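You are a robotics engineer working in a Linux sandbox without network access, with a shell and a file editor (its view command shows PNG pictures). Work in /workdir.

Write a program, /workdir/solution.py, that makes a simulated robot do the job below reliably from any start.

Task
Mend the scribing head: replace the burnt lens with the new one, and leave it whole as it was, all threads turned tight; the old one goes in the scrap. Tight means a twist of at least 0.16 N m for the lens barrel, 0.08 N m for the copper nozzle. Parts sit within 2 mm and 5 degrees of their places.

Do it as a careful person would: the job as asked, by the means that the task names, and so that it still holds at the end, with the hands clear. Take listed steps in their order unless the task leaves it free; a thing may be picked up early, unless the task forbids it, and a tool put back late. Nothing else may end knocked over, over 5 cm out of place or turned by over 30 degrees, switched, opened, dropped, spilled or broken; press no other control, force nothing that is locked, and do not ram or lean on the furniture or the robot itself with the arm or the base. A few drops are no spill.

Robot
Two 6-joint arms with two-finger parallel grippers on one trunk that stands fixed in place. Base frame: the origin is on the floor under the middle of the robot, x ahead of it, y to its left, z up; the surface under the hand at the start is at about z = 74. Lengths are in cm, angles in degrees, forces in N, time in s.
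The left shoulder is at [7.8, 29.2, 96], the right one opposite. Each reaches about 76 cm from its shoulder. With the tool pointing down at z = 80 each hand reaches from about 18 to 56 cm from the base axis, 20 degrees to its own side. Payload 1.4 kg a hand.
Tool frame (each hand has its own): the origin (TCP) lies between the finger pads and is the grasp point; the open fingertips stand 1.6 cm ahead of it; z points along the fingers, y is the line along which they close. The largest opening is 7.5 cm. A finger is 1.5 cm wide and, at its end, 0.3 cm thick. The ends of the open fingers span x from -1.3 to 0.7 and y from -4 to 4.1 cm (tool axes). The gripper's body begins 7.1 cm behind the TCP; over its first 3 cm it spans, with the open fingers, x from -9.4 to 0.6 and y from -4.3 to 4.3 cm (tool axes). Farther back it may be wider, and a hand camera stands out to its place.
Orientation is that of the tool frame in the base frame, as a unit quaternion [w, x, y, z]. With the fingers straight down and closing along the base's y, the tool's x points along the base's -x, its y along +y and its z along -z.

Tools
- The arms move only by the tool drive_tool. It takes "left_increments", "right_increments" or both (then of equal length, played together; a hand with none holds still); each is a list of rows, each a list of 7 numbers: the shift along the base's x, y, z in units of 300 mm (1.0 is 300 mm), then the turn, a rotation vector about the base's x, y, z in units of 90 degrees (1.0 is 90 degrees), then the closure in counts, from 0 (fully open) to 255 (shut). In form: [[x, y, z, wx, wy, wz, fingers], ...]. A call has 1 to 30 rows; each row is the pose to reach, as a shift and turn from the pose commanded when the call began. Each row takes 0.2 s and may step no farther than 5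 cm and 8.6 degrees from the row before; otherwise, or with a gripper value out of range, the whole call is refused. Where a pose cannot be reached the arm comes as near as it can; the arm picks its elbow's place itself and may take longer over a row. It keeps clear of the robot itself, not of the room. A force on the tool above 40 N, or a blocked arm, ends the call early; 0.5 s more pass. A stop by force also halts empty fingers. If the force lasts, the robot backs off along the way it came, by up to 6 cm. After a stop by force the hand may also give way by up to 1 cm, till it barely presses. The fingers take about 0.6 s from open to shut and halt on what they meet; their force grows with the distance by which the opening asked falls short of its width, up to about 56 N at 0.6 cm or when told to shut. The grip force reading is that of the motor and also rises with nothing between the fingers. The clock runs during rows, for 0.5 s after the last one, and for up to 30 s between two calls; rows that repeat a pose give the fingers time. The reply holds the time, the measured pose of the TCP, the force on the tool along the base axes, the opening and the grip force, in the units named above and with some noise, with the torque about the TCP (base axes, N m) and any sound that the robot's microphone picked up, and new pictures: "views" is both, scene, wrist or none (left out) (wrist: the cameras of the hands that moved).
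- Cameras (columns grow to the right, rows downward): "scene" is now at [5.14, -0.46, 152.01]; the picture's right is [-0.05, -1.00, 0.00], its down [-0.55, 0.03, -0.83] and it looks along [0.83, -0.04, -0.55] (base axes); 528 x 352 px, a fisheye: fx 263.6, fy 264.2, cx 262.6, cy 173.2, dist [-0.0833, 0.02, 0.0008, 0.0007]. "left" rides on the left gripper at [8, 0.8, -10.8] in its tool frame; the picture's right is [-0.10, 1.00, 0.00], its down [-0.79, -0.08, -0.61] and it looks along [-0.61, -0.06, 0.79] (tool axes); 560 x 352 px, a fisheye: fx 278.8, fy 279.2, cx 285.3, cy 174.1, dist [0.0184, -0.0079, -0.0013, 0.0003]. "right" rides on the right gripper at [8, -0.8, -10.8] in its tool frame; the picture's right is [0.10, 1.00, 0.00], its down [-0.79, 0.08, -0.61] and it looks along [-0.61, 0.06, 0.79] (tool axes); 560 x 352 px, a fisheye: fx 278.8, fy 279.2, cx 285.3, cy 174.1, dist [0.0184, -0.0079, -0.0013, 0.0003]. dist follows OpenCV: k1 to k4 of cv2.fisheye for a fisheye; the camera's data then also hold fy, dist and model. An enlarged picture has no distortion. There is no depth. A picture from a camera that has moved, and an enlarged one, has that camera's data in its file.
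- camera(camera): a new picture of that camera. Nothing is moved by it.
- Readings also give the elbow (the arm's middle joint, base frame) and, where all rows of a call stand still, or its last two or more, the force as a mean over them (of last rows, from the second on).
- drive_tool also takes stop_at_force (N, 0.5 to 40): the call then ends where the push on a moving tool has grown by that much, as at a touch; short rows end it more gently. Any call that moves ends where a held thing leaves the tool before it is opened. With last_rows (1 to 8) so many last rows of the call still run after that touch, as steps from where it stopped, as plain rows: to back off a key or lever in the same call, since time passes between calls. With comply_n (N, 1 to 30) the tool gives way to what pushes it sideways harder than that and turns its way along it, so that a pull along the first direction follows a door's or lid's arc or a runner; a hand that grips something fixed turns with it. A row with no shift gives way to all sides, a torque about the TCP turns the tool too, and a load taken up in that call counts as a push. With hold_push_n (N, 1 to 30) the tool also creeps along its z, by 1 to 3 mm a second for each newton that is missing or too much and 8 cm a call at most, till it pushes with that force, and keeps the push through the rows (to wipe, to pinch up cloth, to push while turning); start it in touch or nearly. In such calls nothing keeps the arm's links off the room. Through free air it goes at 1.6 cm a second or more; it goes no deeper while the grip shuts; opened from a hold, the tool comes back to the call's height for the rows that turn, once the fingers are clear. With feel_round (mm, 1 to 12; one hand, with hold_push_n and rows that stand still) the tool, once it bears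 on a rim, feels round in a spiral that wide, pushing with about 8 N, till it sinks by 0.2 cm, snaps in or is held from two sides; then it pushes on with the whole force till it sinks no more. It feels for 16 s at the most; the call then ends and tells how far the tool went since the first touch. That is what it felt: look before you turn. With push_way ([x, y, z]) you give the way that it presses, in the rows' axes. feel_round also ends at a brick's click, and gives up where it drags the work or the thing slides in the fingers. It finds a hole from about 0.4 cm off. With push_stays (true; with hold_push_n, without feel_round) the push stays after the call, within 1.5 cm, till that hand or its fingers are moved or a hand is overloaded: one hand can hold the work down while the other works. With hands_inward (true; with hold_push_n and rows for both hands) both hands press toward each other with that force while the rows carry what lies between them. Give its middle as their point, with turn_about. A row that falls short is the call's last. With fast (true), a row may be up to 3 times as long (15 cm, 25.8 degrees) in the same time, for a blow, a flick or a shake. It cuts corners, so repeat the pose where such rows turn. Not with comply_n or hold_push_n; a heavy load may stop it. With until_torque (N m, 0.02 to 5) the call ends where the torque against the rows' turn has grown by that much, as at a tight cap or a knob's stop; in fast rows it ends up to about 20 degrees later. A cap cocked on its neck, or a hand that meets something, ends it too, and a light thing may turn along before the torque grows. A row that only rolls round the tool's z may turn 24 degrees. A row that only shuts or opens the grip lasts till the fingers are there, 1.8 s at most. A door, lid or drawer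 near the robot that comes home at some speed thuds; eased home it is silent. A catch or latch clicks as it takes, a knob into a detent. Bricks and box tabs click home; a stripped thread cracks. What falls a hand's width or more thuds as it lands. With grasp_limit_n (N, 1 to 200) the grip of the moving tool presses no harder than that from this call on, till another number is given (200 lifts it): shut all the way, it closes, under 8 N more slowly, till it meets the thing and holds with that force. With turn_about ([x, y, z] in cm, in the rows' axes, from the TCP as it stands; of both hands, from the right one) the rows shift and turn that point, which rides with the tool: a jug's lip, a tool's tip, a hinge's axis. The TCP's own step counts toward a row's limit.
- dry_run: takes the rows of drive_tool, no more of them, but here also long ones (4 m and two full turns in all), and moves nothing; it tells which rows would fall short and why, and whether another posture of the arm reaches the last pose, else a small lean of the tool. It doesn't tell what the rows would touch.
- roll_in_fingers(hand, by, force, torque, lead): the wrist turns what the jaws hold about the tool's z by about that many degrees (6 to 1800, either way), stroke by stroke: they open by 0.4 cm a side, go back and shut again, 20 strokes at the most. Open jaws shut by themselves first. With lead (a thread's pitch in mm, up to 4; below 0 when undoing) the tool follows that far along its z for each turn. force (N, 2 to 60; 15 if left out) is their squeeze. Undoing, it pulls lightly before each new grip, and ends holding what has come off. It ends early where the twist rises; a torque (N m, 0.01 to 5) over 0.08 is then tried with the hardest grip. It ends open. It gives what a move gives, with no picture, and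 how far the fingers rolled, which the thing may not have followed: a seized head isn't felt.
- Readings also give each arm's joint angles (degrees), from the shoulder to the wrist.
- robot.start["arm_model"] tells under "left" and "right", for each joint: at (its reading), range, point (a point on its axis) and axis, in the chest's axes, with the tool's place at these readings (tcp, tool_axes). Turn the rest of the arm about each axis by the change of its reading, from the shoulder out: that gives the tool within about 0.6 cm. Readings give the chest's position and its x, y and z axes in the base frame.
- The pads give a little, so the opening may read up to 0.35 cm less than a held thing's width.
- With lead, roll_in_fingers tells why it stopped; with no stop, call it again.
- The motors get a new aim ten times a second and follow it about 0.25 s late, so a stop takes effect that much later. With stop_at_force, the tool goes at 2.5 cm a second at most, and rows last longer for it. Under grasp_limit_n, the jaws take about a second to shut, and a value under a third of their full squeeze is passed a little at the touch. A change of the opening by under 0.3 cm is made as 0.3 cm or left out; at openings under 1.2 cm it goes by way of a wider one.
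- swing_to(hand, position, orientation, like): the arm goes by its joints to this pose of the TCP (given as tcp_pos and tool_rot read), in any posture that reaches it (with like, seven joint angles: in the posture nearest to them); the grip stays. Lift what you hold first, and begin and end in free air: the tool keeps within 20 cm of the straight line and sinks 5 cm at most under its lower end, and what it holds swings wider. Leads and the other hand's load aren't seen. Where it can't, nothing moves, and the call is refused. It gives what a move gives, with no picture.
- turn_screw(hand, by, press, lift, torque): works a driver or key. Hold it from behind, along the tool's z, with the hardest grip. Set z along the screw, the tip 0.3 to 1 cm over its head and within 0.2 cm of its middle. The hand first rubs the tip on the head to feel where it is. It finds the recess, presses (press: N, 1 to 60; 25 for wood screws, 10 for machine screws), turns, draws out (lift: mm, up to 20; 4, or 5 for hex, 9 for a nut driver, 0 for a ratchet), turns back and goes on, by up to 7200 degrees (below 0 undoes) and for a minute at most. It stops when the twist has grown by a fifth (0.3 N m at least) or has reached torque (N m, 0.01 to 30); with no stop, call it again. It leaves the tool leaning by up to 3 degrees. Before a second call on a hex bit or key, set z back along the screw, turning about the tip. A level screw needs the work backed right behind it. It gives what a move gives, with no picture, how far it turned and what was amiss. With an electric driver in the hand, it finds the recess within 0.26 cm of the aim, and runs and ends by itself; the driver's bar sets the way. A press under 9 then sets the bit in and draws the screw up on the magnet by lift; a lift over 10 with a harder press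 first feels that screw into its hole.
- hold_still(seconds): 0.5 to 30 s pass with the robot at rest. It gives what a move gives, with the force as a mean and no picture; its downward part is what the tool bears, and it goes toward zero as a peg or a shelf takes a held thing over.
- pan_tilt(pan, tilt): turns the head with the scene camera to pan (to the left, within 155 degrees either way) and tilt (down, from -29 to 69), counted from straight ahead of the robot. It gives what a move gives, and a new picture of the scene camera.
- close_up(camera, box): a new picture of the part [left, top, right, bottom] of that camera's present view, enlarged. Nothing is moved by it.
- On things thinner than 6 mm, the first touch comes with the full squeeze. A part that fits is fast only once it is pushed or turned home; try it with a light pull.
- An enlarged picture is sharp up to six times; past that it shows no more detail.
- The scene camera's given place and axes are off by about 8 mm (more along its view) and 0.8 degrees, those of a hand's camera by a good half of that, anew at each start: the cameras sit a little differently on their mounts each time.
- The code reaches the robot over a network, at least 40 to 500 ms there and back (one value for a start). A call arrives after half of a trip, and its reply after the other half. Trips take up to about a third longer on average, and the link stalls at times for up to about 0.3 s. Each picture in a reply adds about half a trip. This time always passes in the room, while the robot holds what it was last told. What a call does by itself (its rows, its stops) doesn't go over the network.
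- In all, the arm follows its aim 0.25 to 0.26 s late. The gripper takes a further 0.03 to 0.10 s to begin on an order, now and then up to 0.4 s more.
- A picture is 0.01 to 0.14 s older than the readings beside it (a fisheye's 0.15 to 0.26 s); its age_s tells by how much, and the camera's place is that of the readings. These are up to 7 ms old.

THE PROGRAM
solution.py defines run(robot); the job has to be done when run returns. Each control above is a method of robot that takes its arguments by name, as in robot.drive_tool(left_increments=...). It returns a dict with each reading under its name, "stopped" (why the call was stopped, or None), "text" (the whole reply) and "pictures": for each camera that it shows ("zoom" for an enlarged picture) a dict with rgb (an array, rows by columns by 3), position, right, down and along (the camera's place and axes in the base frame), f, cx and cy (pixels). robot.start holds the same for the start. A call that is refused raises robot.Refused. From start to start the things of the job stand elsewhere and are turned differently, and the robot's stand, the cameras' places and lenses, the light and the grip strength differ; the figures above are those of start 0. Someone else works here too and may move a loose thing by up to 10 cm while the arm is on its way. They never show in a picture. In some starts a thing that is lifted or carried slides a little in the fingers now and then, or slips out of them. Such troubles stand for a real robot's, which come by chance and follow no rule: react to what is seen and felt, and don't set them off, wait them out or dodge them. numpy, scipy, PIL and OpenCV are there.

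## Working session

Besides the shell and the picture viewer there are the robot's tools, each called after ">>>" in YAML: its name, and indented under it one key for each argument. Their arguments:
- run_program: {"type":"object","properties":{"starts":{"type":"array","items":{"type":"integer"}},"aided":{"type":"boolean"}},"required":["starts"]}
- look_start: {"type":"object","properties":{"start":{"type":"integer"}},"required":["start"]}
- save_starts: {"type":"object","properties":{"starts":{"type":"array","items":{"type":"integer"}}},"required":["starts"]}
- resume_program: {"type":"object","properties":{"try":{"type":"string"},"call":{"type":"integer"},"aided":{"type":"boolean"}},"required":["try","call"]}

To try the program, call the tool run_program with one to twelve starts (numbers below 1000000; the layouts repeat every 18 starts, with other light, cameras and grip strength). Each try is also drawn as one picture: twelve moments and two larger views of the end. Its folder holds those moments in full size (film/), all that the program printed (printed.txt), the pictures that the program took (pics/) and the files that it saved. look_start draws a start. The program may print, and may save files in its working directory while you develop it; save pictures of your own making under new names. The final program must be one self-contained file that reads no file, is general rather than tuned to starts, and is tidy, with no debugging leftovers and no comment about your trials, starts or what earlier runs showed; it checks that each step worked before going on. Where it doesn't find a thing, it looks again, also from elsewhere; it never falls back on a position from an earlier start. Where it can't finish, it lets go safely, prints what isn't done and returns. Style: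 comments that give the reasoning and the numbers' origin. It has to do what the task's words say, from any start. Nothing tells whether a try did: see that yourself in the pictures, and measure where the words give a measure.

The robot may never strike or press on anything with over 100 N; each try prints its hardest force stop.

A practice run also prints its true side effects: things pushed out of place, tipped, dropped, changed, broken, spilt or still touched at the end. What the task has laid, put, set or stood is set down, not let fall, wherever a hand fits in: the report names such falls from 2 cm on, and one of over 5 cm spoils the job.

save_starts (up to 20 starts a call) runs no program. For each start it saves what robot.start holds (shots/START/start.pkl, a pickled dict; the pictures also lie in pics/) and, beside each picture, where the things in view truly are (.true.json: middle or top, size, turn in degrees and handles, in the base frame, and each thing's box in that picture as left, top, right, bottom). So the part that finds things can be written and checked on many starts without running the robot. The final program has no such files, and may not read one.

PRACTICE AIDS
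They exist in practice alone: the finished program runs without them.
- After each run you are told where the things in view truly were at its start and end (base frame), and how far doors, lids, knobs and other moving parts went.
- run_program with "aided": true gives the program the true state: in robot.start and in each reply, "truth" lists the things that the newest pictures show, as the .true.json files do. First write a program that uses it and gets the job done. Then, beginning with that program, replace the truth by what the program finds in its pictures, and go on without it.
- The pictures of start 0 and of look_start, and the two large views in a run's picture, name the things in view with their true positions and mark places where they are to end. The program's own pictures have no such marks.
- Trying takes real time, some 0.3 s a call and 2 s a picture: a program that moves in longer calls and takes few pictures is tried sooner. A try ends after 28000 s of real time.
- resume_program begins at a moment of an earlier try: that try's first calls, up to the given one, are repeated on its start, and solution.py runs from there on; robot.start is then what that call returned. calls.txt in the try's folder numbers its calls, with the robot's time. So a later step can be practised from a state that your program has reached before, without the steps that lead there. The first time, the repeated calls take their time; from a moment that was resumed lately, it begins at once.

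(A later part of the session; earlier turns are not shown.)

View /workdir/pics/m.png

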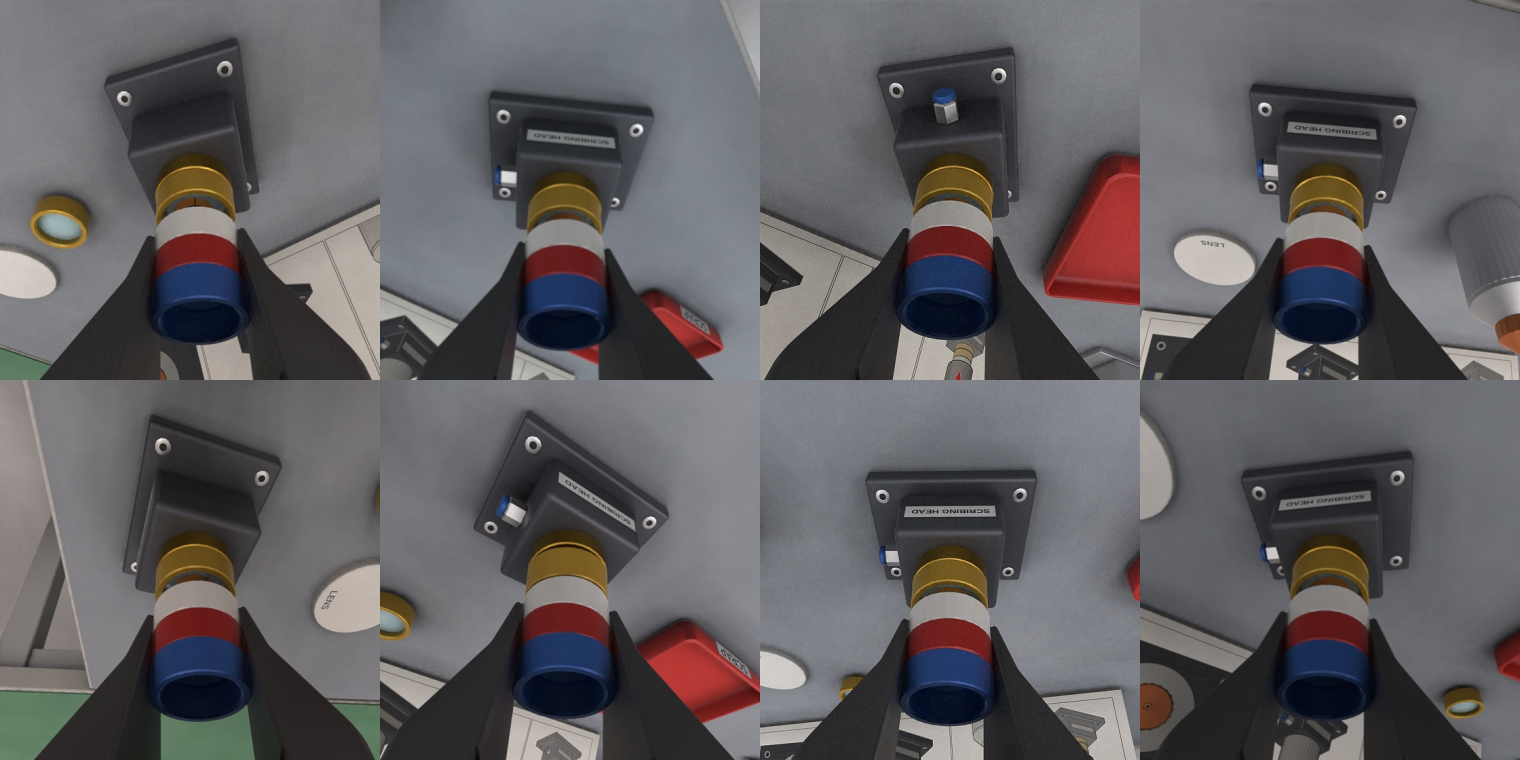

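```bash
cd /workdir; wc -l src/*.py dev/*.py; cat src/a_geometry.py src/b_view.py src/c_parts.py
```

```text
   124 src/a_geometry.py
   221 src/b_view.py
   276 src/c_parts.py
   273 src/d_arm.py
    62 src/e_bench.py
    90 src/f_plan.py
   182 src/g_place.py
   245 src/h_hands.py
    89 src/i_wrench.py
   104 src/j_job.py
    42 dev/ba1.py
    12 dev/ba2.py
    85 dev/ba3.py
    29 dev/cal1.py
    30 dev/dbg.py
    18 dev/e1.py
    24 dev/e2.py
    22 dev/e3.py
    65 dev/e4.py
    26 dev/e5.py
    52 dev/e6.py
    59 dev/e7.py
    11 dev/e8.py
    11 dev/e9.py
    41 dev/fing1.py
    16 dev/fits.py
    54 dev/kin0.py
     8 dev/lay.py
    56 dev/lib0.py
     7 dev/m2.py
    45 dev/mock.py
    15 dev/mont.py
     2 dev/r1.py
     8 dev/s1.py
    11 dev/s2.py
    10 dev/s3.py
    16 dev/s4.py
    21 dev/s5.py
    26 dev/s6.py
    14 dev/sm1.py
    18 dev/sm2.py
    19 dev/t1.py
    15 dev/t2.py
    31 dev/t3.py
    13 dev/t4.py
    19 dev/t5.py
    15 dev/t6.py
    18 dev/t7.py
    77 dev/t8.py
    29 dev/tools.py
    61 dev/trace.py
    42 dev/vis0.py
  2859 total
import copy
import itertools

import cv2
import numpy as np
from scipy import ndimage
from scipy.spatial.transform import Rotation

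UP = np.array([0.0, 0.0, 1.0])
BENCH = 74.0                # height of the bench top, from the task


class Trouble(Exception):
    """A step that could not be done, with the reason in words."""


class Slipped(Trouble):
    """A part has left the fingers."""


class Stuck(Trouble):
    """A part did not come off the head by itself."""


# ---------------------------------------------------------------- geometry
# Lengths are in cm and angles in degrees; a pose is a 4 x 4 matrix.

def unit(v):
    v = np.asarray(v, float)
    return v / np.maximum(np.linalg.norm(v, axis=-1, keepdims=True), 1e-12)


def norm(v):
    return float(np.linalg.norm(v))


def rot(v):
    return Rotation.from_rotvec(np.array(v, float), degrees=True).as_matrix()


def rotvec(R):
    return Rotation.from_matrix(R).as_rotvec(degrees=True)


def pose(p=(0, 0, 0), R=np.eye(3)):
    T = np.eye(4)
    T[:3, :3], T[:3, 3] = R, p
    return T


def inv(T):
    return pose(-T[:3, :3].T @ T[:3, 3], T[:3, :3].T)


def apply(T, P):
    return np.asarray(P, float) @ T[:3, :3].T + T[:3, 3]


def nudge(T, d):
    """T shifted by d[:3] and turned about its own origin by the rotation vector d[3:]."""
    return pose(T[:3, 3] + d[:3], rot(d[3:]) @ T[:3, :3])


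def gap(A, B):
    """The nudge that takes B to A."""
    return np.r_[A[:3, 3] - B[:3, 3], rotvec(A[:3, :3] @ B[:3, :3].T)]


def lifted(T, height):
    return pose(UP * height) @ T


def spin(angle, z=0.0):
    """A turn about a part's own axis, and a step along it."""
    return pose(UP * z, rot(UP * angle))


def standing(xy, yaw=0.0, z=BENCH):
    return pose([xy[0], xy[1], z], rot(UP * yaw))


def yaw_of(T):
    return float(np.degrees(np.arctan2(T[1, 0], T[0, 0])))


def angle_between(a, b):
    return float(np.degrees(np.arccos(np.clip(unit(a) @ unit(b), -1, 1))))


def wrap(angle, period=360.0):
    return (angle + period / 2) % period - period / 2


def tool_pose(point, heading, lean=0.0):
    """Fingers down at `point`, the camera looking along `heading`, the tips swung forward by `lean`."""
    return pose(point, rot(UP * heading) @ rot([0, 180 - lean, 0]))


def heading_of(T):
    return float(np.degrees(np.arctan2(-T[0, 1], T[1, 1])))


def holding(height, lean, back=0.0):
    """A hold, that is an upright part's pose in the tool frame: the pads, 1 cm ahead of the TCP, lie
    `height` above its underside and `back` short of its axis."""
    return inv(backed(tool_pose([-back, 0, height], 0, lean), 1.0))


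def held_at(place, hold, heading):
    """The tool's pose that has a part at `place`, turned about the part's axis to this heading."""
    return place @ spin(heading - heading_of(place @ inv(hold))) @ inv(hold)


def backed(T, distance):
    return T @ pose([0, 0, -distance])


def line(A, B, step=1.0, turn=8.0):
    """Poses on the straight way from A to B, without A."""
    d = gap(B, A)
    n = int(max(1, np.ceil(norm(d[:3]) / step), np.ceil(norm(d[3:]) / turn)))
    return [nudge(A, d * i / n) for i in range(1, n + 1)]


# ---------------------------------------------------------------- pictures

# Mixes of red, green and blue in which a material stands out from what lies beside it.
SHADES = {
    "dark": (-1 / 3, -1 / 3, -1 / 3), "light": (1 / 3, 1 / 3, 1 / 3), "white": (0, 0.3, 0.7),
    "copper": (1, -0.3, -0.7), "brass": (0.6, 0.4, -1), "red": (1, -0.5, -0.5), "blue": (-1, 0, 1),
}
# The hues of the coloured materials, in degrees.
HUES = {"red": (-15, 9), "copper": (10, 31), "brass": (32, 62), "blue": (-160, -120)}


class View:
    """A picture with its camera. Colours are divided by the bench's grey, which takes out light and cast."""

    def __init__(self, picture):
        self.rgb = picture["rgb"]
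        self.size = np.array(self.rgb.shape[1::-1])
        axes = np.array([picture["right"], picture["down"], picture["along"]]).T
        self.given = pose(picture["position"], Rotation.from_matrix(axes).as_matrix())
        self.T = self.given
        self.focal = np.array([picture["f"], picture.get("fy", picture["f"])])
        self.centre = np.array([picture["cx"], picture["cy"]])
        self.fisheye = np.r_[np.array(picture["dist"])[::-1], 1.0] if picture.get("model") == "fisheye" else None
        pixels = self.rgb[::4, ::4].reshape(-1, 3).astype(np.float32)
        level = pixels.mean(1)
        grey = (np.ptp(pixels, axis=1) < 0.25 * pixels.max(1)) & (level > 0.5 * np.percentile(level, 90))
        self.image = self.rgb / np.median(pixels[grey] if grey.any() else pixels + 1, axis=0)
        self.covers = []        # convex sets of points that hide what lies behind them
        self._shades = {}

    @property
    def eye(self):
        return self.T[:3, 3]

    def pix(self, P):
        c = apply(inv(self.T), np.atleast_2d(P))
        if self.fisheye is None:
            return c[:, :2] / np.maximum(c[:, 2:], 0.1) * self.focal + self.centre
        r = np.maximum(np.hypot(c[:, 0], c[:, 1]), 1e-9)
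        a = np.arctan2(r, c[:, 2])
        return c[:, :2] * (a * np.polyval(self.fisheye, a * a) / r)[:, None] * self.focal + self.centre

    def rays(self, uv):
        m = (np.atleast_2d(uv) - self.centre) / self.focal
        if self.fisheye is not None:
            a = r = np.maximum(np.hypot(m[:, 0], m[:, 1]), 1e-9)
            for _ in range(8):
                a = r / np.polyval(self.fisheye, a * a)
            m = m * (np.tan(np.minimum(a, 1.5)) / r)[:, None]
        return unit(np.c_[m, np.ones(len(m))]) @ self.T[:3, :3].T

    def onto(self, uv, z):
        """Where the rays of these pixels meet the level z."""
        rays = self.rays(uv)
        return self.eye + rays * ((z - self.eye[2]) / np.minimum(rays[:, 2:], -0.02))

    def scale(self, point):
        """Pixels to the centimetre at this point."""
        across = unit(np.cross(self.T[:3, 1], point - self.eye))
        return 10 * norm(np.diff(self.pix([point, point + 0.1 * across]), axis=0))

    def inside(self, uv, border=3):
        return ((uv > border) & (uv < self.size - 1 - border)).all(-1)

    def shade(self, name, blur=0.8):
        if (name, blur) not in self._shades:
            self._shades[name, blur] = cv2.GaussianBlur(self.image @ np.float32(SHADES[name]), (0, 0), blur)
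        return self._shades[name, blur]

    def coloured(self, name):
        """The pixels that have this material's colour."""
        hue, saturation, value = cv2.split(cv2.cvtColor(cv2.GaussianBlur(self.image, (0, 0), 0.8), cv2.COLOR_RGB2HSV))
        if name == "white":
            return (saturation < 0.2) & (value > 1.2)
        return (wrap(hue) > HUES[name][0]) & (wrap(hue) < HUES[name][1]) & (saturation > 0.35) & (value > 0.25)

    def values(self, image, points):
        """The values of an image of this view at those points that show."""
        uv = self.pix(points)
        return sample(np.float32(image), uv[self.inside(uv) & ~self.behind(uv, self.covers)])

    def behind(self, uv, solids, border=3.0):
        """Which pixels fall on the outline of one of these convex sets of points, or near it."""
        hidden = np.zeros(len(uv), bool)
        for solid in solids:
            corners = cv2.convexHull(self.pix(solid).astype(np.float32))[:, 0].astype(float)
            sides = unit(np.roll(corners, -1, 0) - corners)
            normals = np.c_[sides[:, 1], -sides[:, 0]]
            normals *= np.sign(((corners - corners.mean(0)) * normals).sum(1))[:, None]
            hidden |= (uv @ normals.T - (corners * normals).sum(1)).max(1) < border
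        return hidden


def sample(image, uv):
    return ndimage.map_coordinates(image, [uv[..., 1], uv[..., 0]], order=1, mode="nearest")


# ---------------------------------------------------------------- fitting outlines to pictures
# An outline is a table with a row for each point on a part's visible edges: the point, the edge's
# direction, the way out of the material, and the index of the shade that falls off there.

def edge(shade, points, along, out):
    along, out = np.broadcast_to(along, points.shape), np.broadcast_to(out, points.shape)
    return np.c_[points, along, out, np.full(len(points), list(SHADES).index(shade))]


def arc(shade, radius, z, count, middle=0.0, half=np.pi, centre=(0, 0), side=1):
    a = middle + half * (2 * (np.arange(count) + 0.5) / max(count, 1) - 1)
    out = np.c_[np.cos(a), np.sin(a), np.zeros(count)]
    return edge(shade, out * radius + [*centre, z], np.cross(UP, out), side * out)


def bevel(shade, eye, start, end, out, radius, count):
    """The silhouette of a rounded edge whose axis runs from start to end."""
    points = start + np.linspace(0.06, 0.94, count)[:, None] * (end - start)
    along = unit(end - start)
    normal = unit(np.cross(along, points - eye))
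    normal *= np.sign(normal @ out)[:, None]
    return edge(shade, points + radius * normal, along, normal)


def placed(T, edges):
    edges = np.vstack(edges)
    return np.c_[apply(T, edges[:, :3]), edges[:, 3:6] @ T[:3, :3].T, edges[:, 6:9] @ T[:3, :3].T, edges[:, 9]]


def unhidden(view, edges, solids):
    uv = view.pix(edges[:, :3])
    return edges[view.inside(uv) & ~view.behind(uv, solids)]


def in_picture(view, edges):
    """The pixels of an outline, and its outward normals there."""
    uv = view.pix(edges[:, :3])
    along = unit(view.pix(edges[:, :3] + 0.01 * edges[:, 3:6]) - uv)
    normal = np.c_[along[:, 1], -along[:, 0]]
    out = view.pix(edges[:, :3] + 0.01 * edges[:, 6:9]) - uv
    return uv, normal * np.sign((out * normal).sum(1))[:, None]


def find_edges(view, edges, reach):
    """How far along each normal, within `reach` pixels, the shade falls most steeply, and whether it does."""
    uv, normal = in_picture(view, edges)
    steps = np.arange(-np.ceil(reach) - 1.5, np.ceil(reach) + 1.6, 0.5)
    profile = np.zeros((len(uv), len(steps)))
    for index, shade in enumerate(SHADES):
        rows = edges[:, 9] == index
        if rows.any():
            profile[rows] = sample(view.shade(shade), uv[rows, None] + steps[:, None] * normal[rows, None])
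    fall, steps = profile[:, :-2] - profile[:, 2:], steps[1:-1]
    peak = (fall[:, 1:-1] >= fall[:, :-2]) & (fall[:, 1:-1] >= fall[:, 2:])
    # Near edges are favoured, and beyond a clear step more contrast counts for nothing.
    merit = np.minimum(fall[:, 1:-1], 0.12) * peak * np.exp(-0.5 * (steps[1:-1] / reach) ** 2)
    k, rows = merit.argmax(1) + 1, np.arange(len(uv))
    before, at, after = fall[rows, k - 1], fall[rows, k], fall[rows, k + 1]
    offset = steps[k] + 0.25 * np.clip((before - after) / np.minimum(before + after - 2 * at, -1e-6), -1, 1)
    return uv, normal, offset, merit.max(1) > 0.02      # 2 % of the bench's grey is above the grain


class Fit:
    """A part's pose in a view; `share` of its outline was found there, `doubt` is the pose's covariance."""

    def __init__(self, T, share=0.0, doubt=None):
        self.T, self.share, self.doubt = T, share, doubt


def refine(view, outline, T, slack, reach, prior=None):
    """Pull outline(view, T) on to the picture's edges. `slack` is how far the pose may well lie from
    `prior` (shift and turn, in the base's axes), `reach` how far off the outline may be at first (cm)."""
    prior = T if prior is None else prior
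    stiffness = np.diag(1 / np.square(slack))
    reach = max(3.0, reach * view.scale(T[:3, 3]))
    for reach in [*np.geomspace(reach, 3.0, 5), 2.5, 2.5]:
        edges = outline(view, T)
        if len(edges) < 12:
            return Fit(T)
        uv, normal, offset, found = find_edges(view, edges, reach)
        pull = np.stack([((view.pix(edges[:, :3] + 0.01 * e) - uv) * normal).sum(1) / 0.01 for e in np.eye(3)], 1)
        J = np.c_[pull, np.radians(np.cross(edges[:, :3] - T[:3, 3], pull))]
        step, strayed = np.zeros(6), gap(T, prior)
        for width in np.geomspace(reach, max(1.5, reach / 2.5), 4):
            # Neighbouring points err alike, so each counts as good to a quarter of the width only.
            miss = offset - J @ step
            weight = found / (1 + (2 * miss / width) ** 2) ** 2 / (width / 2) ** 2
            information = J.T @ (J * weight[:, None]) + stiffness
            step = np.linalg.solve(information, J.T @ (weight * offset) - stiffness @ strayed)
        T = nudge(T, step)
    return Fit(T, float(np.mean(found & (np.abs(offset - J @ step) < 1.5))), np.linalg.inv(information))


def search(view, outline, guesses, reach):
    """Slide each guess's outline over the picture by up to `reach` cm; the pose that suits the edges best."""
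    best, best_score, slopes = guesses[0], -np.inf, {}
    for T in guesses:
        edges = outline(view, T)
        if len(edges) < 12:
            continue
        edges = edges[::max(1, len(edges) // 80)]
        middle = edges[:, :3].mean(0)
        uv, normal = in_picture(view, edges)
        span = reach * view.scale(middle)
        stride = int(np.clip(span / 22, 2, 5))
        count = int(span // stride)
        shifts = stride * np.mgrid[-count:count + 1, -count:count + 1].reshape(2, -1).T
        score = np.zeros(len(shifts))
        for index in np.unique(edges[:, 9]).astype(int):
            if (index, stride) not in slopes:
                slopes[index, stride] = np.gradient(view.shade(list(SHADES)[index], 0.7 * stride))
            down, right = slopes[index, stride]
            rows = edges[:, 9] == index
            at = np.clip(np.round(uv[rows]).astype(int)[:, None] + shifts, 0, view.size - 1)
            gx, gy = right[at[..., 1], at[..., 0]], down[at[..., 1], at[..., 0]]
            fall = -(gx * normal[rows, :1] + gy * normal[rows, 1:])
            # Edges that run another way count for little; a step of 20 % of the grey is a full one.
            score += np.clip(2 * fall - np.hypot(gx, gy), 0, 0.11 / stride).sum(0) * stride / len(edges)
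        if score.max() > best_score:
            ray = view.rays(view.pix(middle) + shifts[score.argmax()])[0]
            best_score, best = score.max(), pose(view.eye + ray * norm(middle - view.eye) - middle) @ T
    return best


# ---------------------------------------------------------------- the parts
# Dimensions were measured in enlarged hand-camera pictures. Each part's frame has its origin in the
# middle of its underside and z along its axis.

PLATE = np.array([4.2, 3.2, 0.83])      # half length, half width and height of the head's foot plate
WASHERS = [(x, y) for x in (3.4, -3.4) for y in (2.4, -2.4)]
BLOCK, BLOCK_TOP = 2.37, 4.2            # half width and top of the block on the plate
COLLAR_R, COLLAR_TOP = 1.8, 5.2         # the brass collar on the block
SEAT = 4.8                              # underside of a lens that sits in the collar
RING_R, RING_H, MOUTH_R = 1.745, 1.8, 1.5       # the lenses and rings are all of one size
SPIGOT, PITCH = 0.4, 1.4                # each ring's narrower foot sinks into the ring below
RIM_TIGHT, RIM_FREE = 4.3, 4.6          # the barrel's rim above the bench: screwed home, and off its thread
THREAD = 1080                           # that is three turns, at 1 mm a turn
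BARREL_R, BARREL_SHOULDER = 2.32, 6.88  # its knurled wall: radius and height
NOZZLE_R, NOZZLE_FOOT, NOZZLE_SHOULDER, NOZZLE_TIP = 1.215, 8.22, 9.15, 10.2    # above the barrel's rim
TRAY_HALF, TRAY_H, TRAY_FLOOR = 5.93, 2.2, 0.4


def cylinder(T, radius, bottom, top):
    return apply(T, np.vstack([arc("dark", radius, z, 16)[:, :3] for z in (bottom, top)]))


def cuboid(T, half_x, half_y, bottom, top):
    return apply(T, [(x, y, z) for x in (half_x, -half_x) for y in (half_y, -half_y) for z in (bottom, top)])


def facing(view, T, radius):
    """The eye's bearing in the part's frame, and half the angle of a cylinder's wall that it sees."""
    eye = apply(inv(T), view.eye)
    return np.arctan2(eye[1], eye[0]), np.arccos(min(0.95, radius / max(norm(eye[:2]), 1e-6)))


def box_outline(view, T, shade, half, radius, count, foot=True):
    """The silhouette of a box with rounded edges: its near sides' feet and its far sides' tops."""
    eye, edges = apply(inv(T), view.eye), []
    for out in np.array([(1, 0, 0), (-1, 0, 0), (0, 1, 0), (0, -1, 0)], float):
        middle, along = out * (half - radius), np.cross(UP, out) * (half - radius)
        near = (eye - middle) @ out > 0
        middle = middle + UP * (0.75 * radius if near else half[2] - radius)
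        if foot or not near:
            edges.append(bevel(shade, eye, middle - along, middle + along, out, radius, count))
    return edges


def base_outline(view, T):
    """The dark plate and block against the bench, and the washers."""
    plate = box_outline(view, T, "dark", PLATE, 0.12, 24)
    for centre in WASHERS:
        plate += [arc("dark", 0.164, 1.02, 8, centre=centre), arc("light", 0.34, 0.99, 12, centre=centre)]
    block = box_outline(view, T, "dark", np.array([BLOCK, BLOCK, BLOCK_TOP]), 0.12, 16, foot=False)
    return np.vstack([unhidden(view, placed(T, plate), [cuboid(T, BLOCK, BLOCK, PLATE[2], BLOCK_TOP)]),
                      unhidden(view, placed(T, block), [cuboid(T, *PLATE[:2], 0, PLATE[2])])])


def nozzle_outline(view, T):
    """The copper nozzle, in the barrel's frame."""
    bearing, half = facing(view, T, NOZZLE_R)
    edges = [arc("copper", NOZZLE_R, NOZZLE_FOOT, 24, bearing, half), arc("dark", 0.075, NOZZLE_TIP, 6)]
    # The shoulder's far rim shows except where the cone stands before it.
    cone = np.vstack([cylinder(T, 0.18, NOZZLE_TIP, NOZZLE_TIP), cylinder(T, 0.8, NOZZLE_SHOULDER, NOZZLE_SHOULDER)])
    rim = placed(T, [arc("copper", NOZZLE_R, NOZZLE_SHOULDER, 24, bearing + np.pi, np.pi - half)])
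    return np.vstack([placed(T, edges), unhidden(view, rim, [cone])])


def ring_outline(view, T, shade, radius=RING_R, foot=SPIGOT, top=RING_H, bare=True, stands_out=True):
    """A ring's wall against what lies around it, and its rims if it is `bare` of other rings. Its foot
    `stands_out` unless it sits on its own colour. Bevels take 0.02 cm off the edges."""
    bearing, half = facing(view, T, radius)
    edges = [arc(shade, radius - 0.015, foot + 0.02, 24 * stands_out, bearing, 0.92 * half)]
    for out in arc(shade, 1, 0, 2, bearing, 2 * half)[:, :3]:
        edges.append(edge(shade, radius * out + np.outer(np.linspace(foot + 0.2, top - 0.2, 6), UP), UP, out))
    if bare:
        edges.append(arc(shade, radius - 0.03, top - 0.025, 28, bearing + np.pi, 0.95 * (np.pi - half)))
        edges.append(arc(shade, radius - RING_R + MOUTH_R, top, 16, bearing, 1.0, side=-1))
    return placed(T, edges)


class Thing:
    """Something on the bench, with the pose T at which it was last seen. A subclass gives its `outline`,
    its `posts` (radius, bottom and top of the cylinders that hold it), and the `mark` by which it is
    spotted from afar (colour, height and width)."""

    yaws = [0]      # the turns in which it looks different
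    sure = 0.75     # the share of its outline that tells it from all else in a picture

    def __init__(self, name):
        self.name, self.T = name, None
        self.floor = BENCH      # what it stands on
        self.hold = None        # its pose in the tool frame, while it is held

    @property
    def height(self):
        return max(top for _, _, top in self.posts())

    def solids(self, T):
        return [cylinder(T, *post) for post in self.posts()]

    def visible(self, view, T):
        return unhidden(view, self.outline(view, T), view.covers)

    def guess(self, view, T, reach, yaws):
        return search(view, self.visible, [T @ spin(yaw) for yaw in yaws], reach)

    def genuine(self, view, T):
        return True


class Tray(Thing):
    yaws = range(0, 90, 6)
    sure = 0.4      # its label breaks the outline, and nothing else is so large and red

    def posts(self):
        return [(1.35 * TRAY_HALF, 0, TRAY_H)]

    def solids(self, T):
        return [cuboid(T, TRAY_HALF, TRAY_HALF, 0, TRAY_H)]

    def mark(self):
        return "red", TRAY_H / 2, 2.4 * TRAY_HALF

    def outline(self, view, T):
        return placed(T, box_outline(view, T, "red", np.array([TRAY_HALF, TRAY_HALF, TRAY_H]), 0.2, 20))


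class Barrel(Thing):
    """The barrel with the nozzle on it. Held 4.2 cm above its rim, the nozzle's tip just clears the palm."""

    width, grip_height, grip_force = 2 * BARREL_R, 4.2, 45
    depth = SEAT + SPIGOT + 4 * PITCH - RIM_FREE        # how far it goes down over the stack

    def posts(self):
        return [(BARREL_R, 0, BARREL_SHOULDER), (NOZZLE_R, BARREL_SHOULDER, NOZZLE_TIP)]

    def mark(self):
        return "copper", NOZZLE_SHOULDER, 2 * NOZZLE_R

    def outline(self, view, T):
        """Grey metal hardly shows against the bench: what does is the nozzle, and the rim before the head."""
        bearing, half = facing(view, T, BARREL_R)
        rim = placed(T, [arc("light", BARREL_R, 0, 30 * (T[2, 3] > BENCH + 3.5), bearing, 0.9 * half)])
        return np.vstack([nozzle_outline(view, T), rim])


class Pile(Thing):
    """One or more rings, nested from the bottom up. The fingers take the lowest, and the others ride on it."""

    # The fingertips end 0.7 cm under the grip: half a centimetre clear of the ring below.
    width, grip_height, grip_force, depth = 2 * RING_R, 1.6, 15, SPIGOT

    def __init__(self, name, shades):
        super().__init__(name)
        self.shades = shades

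    def posts(self):
        return [(RING_R, SPIGOT, SPIGOT + PITCH * len(self.shades))]

    def mark(self):
        return self.shades[-1], PITCH * len(self.shades), 2.2 * RING_R

    def outline(self, view, T):
        in_collar = abs(T[2, 3] - BENCH - SEAT) < 0.7
        return np.vstack([ring_outline(view, T @ spin(0, PITCH * i), shade, bare=i == len(self.shades) - 1,
                                       stands_out=not (shade == "brass" and in_collar))
                          for i, shade in enumerate(self.shades)])

    def walls(self, view, T):
        """For each ring, the share of its near wall that has its colour; all of it, if it is hidden."""
        bearing, _ = facing(view, T, RING_R)
        wall = np.vstack([arc("dark", RING_R, z, 9, bearing, 0.7)[:, :3] for z in (0.8, 1.1, 1.4)])
        seen = [view.values(view.coloured(shade), apply(T @ spin(0, PITCH * i), wall)) for i, shade in enumerate(self.shades)]
        return np.array([values.mean() if len(values) > 5 else 1.0 for values in seen])

    def genuine(self, view, T):
        return self.walls(view, T).min() > 0.5


class Lens(Pile):
    def __init__(self, name, burnt):
        super().__init__(name, ["brass"])
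        self.burnt = burnt

    def genuine(self, view, T):
        """The burnt glass has an orange scorch from 0.5 to 1 cm off its middle; the new one is pale blue."""
        glass = view.values(view.shade("copper"), apply(T, arc("dark", 0.75, 1.2, 16)[:, :3]))
        return super().genuine(view, T) and (len(glass) < 8 or (np.median(glass) > 0.15) == self.burnt)


class Thread:
    """A part that screws on to the head: its width, the height at which to grip it, and the twist to give it."""

    def __init__(self, name, width, height, torque):
        self.name, self.width, self.height, self.torque = name, width, height, torque
        self.undone = 0.0       # degrees
        self.tried = False      # whether it has been felt to be tight


class Head(Thing):
    """The base with its collar, and the `parts` that it carries, from the bottom up."""

    yaws = range(0, 180, 6)

    def __init__(self, name, parts):
        super().__init__(name)
        self.parts = parts
        # The torque reading errs by up to 0.1 N m, so each twist is well over what the task asks.
        self.threads = [Thread("barrel", Barrel.width, RIM_TIGHT + Barrel.grip_height + 0.15, 0.45),
                        Thread("nozzle", 2 * NOZZLE_R, RIM_TIGHT + NOZZLE_FOOT + 0.75, 0.2)]
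        self.dragged = 0.0      # degrees by which the hand has turned the whole head

    @property
    def rim(self):
        return np.interp(self.threads[0].undone, [0, THREAD], [RIM_TIGHT, RIM_FREE])

    def seat(self, part):
        """How high above the bench this part's underside belongs."""
        if isinstance(part, Barrel):
            return self.rim
        below = self.parts[:self.parts.index(part)] if part in self.parts else self.parts
        return SEAT + PITCH * sum(len(each.shades) for each in below)

    def shown(self, T):
        """The parts that show, with their poses. The barrel hides all others."""
        shown = [part for part in self.parts if isinstance(part, Barrel)] or self.parts
        return [(part, T @ spin(0, self.seat(part))) for part in shown]

    def posts(self):
        posts = [(norm(PLATE[:2]), 0, PLATE[2]), (1.4 * BLOCK, 0, BLOCK_TOP), (COLLAR_R, BLOCK_TOP, COLLAR_TOP)]
        return posts + [(r, T[2, 3] + low, T[2, 3] + high) for part, T in self.shown(pose()) for r, low, high in part.posts()]

    def mark(self):
        if not self.parts:
            return "brass", COLLAR_TOP, 2 * COLLAR_R
        colour, height, width = self.parts[-1].mark()
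        return colour, self.seat(self.parts[-1]) + height, width

    def outline(self, view, T):
        # Each layer hides what lies below it.
        edges = unhidden(view, base_outline(view, T), [cylinder(T, COLLAR_R, BLOCK_TOP, COLLAR_TOP)])
        edges = np.vstack([edges, ring_outline(view, T, "brass", COLLAR_R, BLOCK_TOP - 0.02, COLLAR_TOP, not self.parts)])
        for part, seat in self.shown(T):
            edges = np.vstack([unhidden(view, edges, part.solids(seat)), part.outline(view, seat)])
        return edges

    def guess(self, view, T, reach, yaws):
        """A camera that is a few degrees off sees the nozzle beside its place, so it is sought by itself."""
        if reach < 2 or self.mark()[0] != "copper":
            return super().guess(view, T, reach, yaws)

        def base(view, T):
            edges = self.visible(view, T)
            return edges[apply(inv(T), edges[:, :3])[:, 2] < BLOCK_TOP + 0.05]

        foot = search(view, base, [T @ spin(yaw) for yaw in yaws], reach)
        barrel = search(view, nozzle_outline, [T @ spin(0, self.rim)], reach)
        axis = unit(apply(barrel, UP * NOZZLE_SHOULDER) - foot[:3, 3])
        return nudge(foot, np.r_[0, 0, 0, np.degrees(np.cross(foot[:3, 2], axis))])


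def spot(view, thing, slack, plausible):
    """The best fit of a thing anywhere in a picture, starting from each patch of its mark's colour.
    `plausible` sorts out patches by the place where they would be."""
    colour, height, width = thing.mark()
    patches, _ = ndimage.label(ndimage.binary_closing(view.coloured(colour), iterations=2))
    best = Fit(None)
    for rows, columns in ndimage.find_objects(patches):
        low, high = np.array([columns.start, rows.start]), np.array([columns.stop, rows.stop])
        mark = view.onto((low + high - 1) / 2, BENCH + height)[0]
        whole = view.inside(np.array([low, high])).all()
        if whole and 0.4 < (high - low).max() / view.scale(mark) / width < 1.9 and plausible(mark):
            guess = thing.guess(view, standing(mark), max(2.0, width / 3), thing.yaws)
            fit = refine(view, thing.visible, guess, slack, 0.4, standing(guess[:2, 3], yaw_of(guess)))
            if fit.share > best.share and thing.genuine(view, fit.T):
                best = fit
    return best
```

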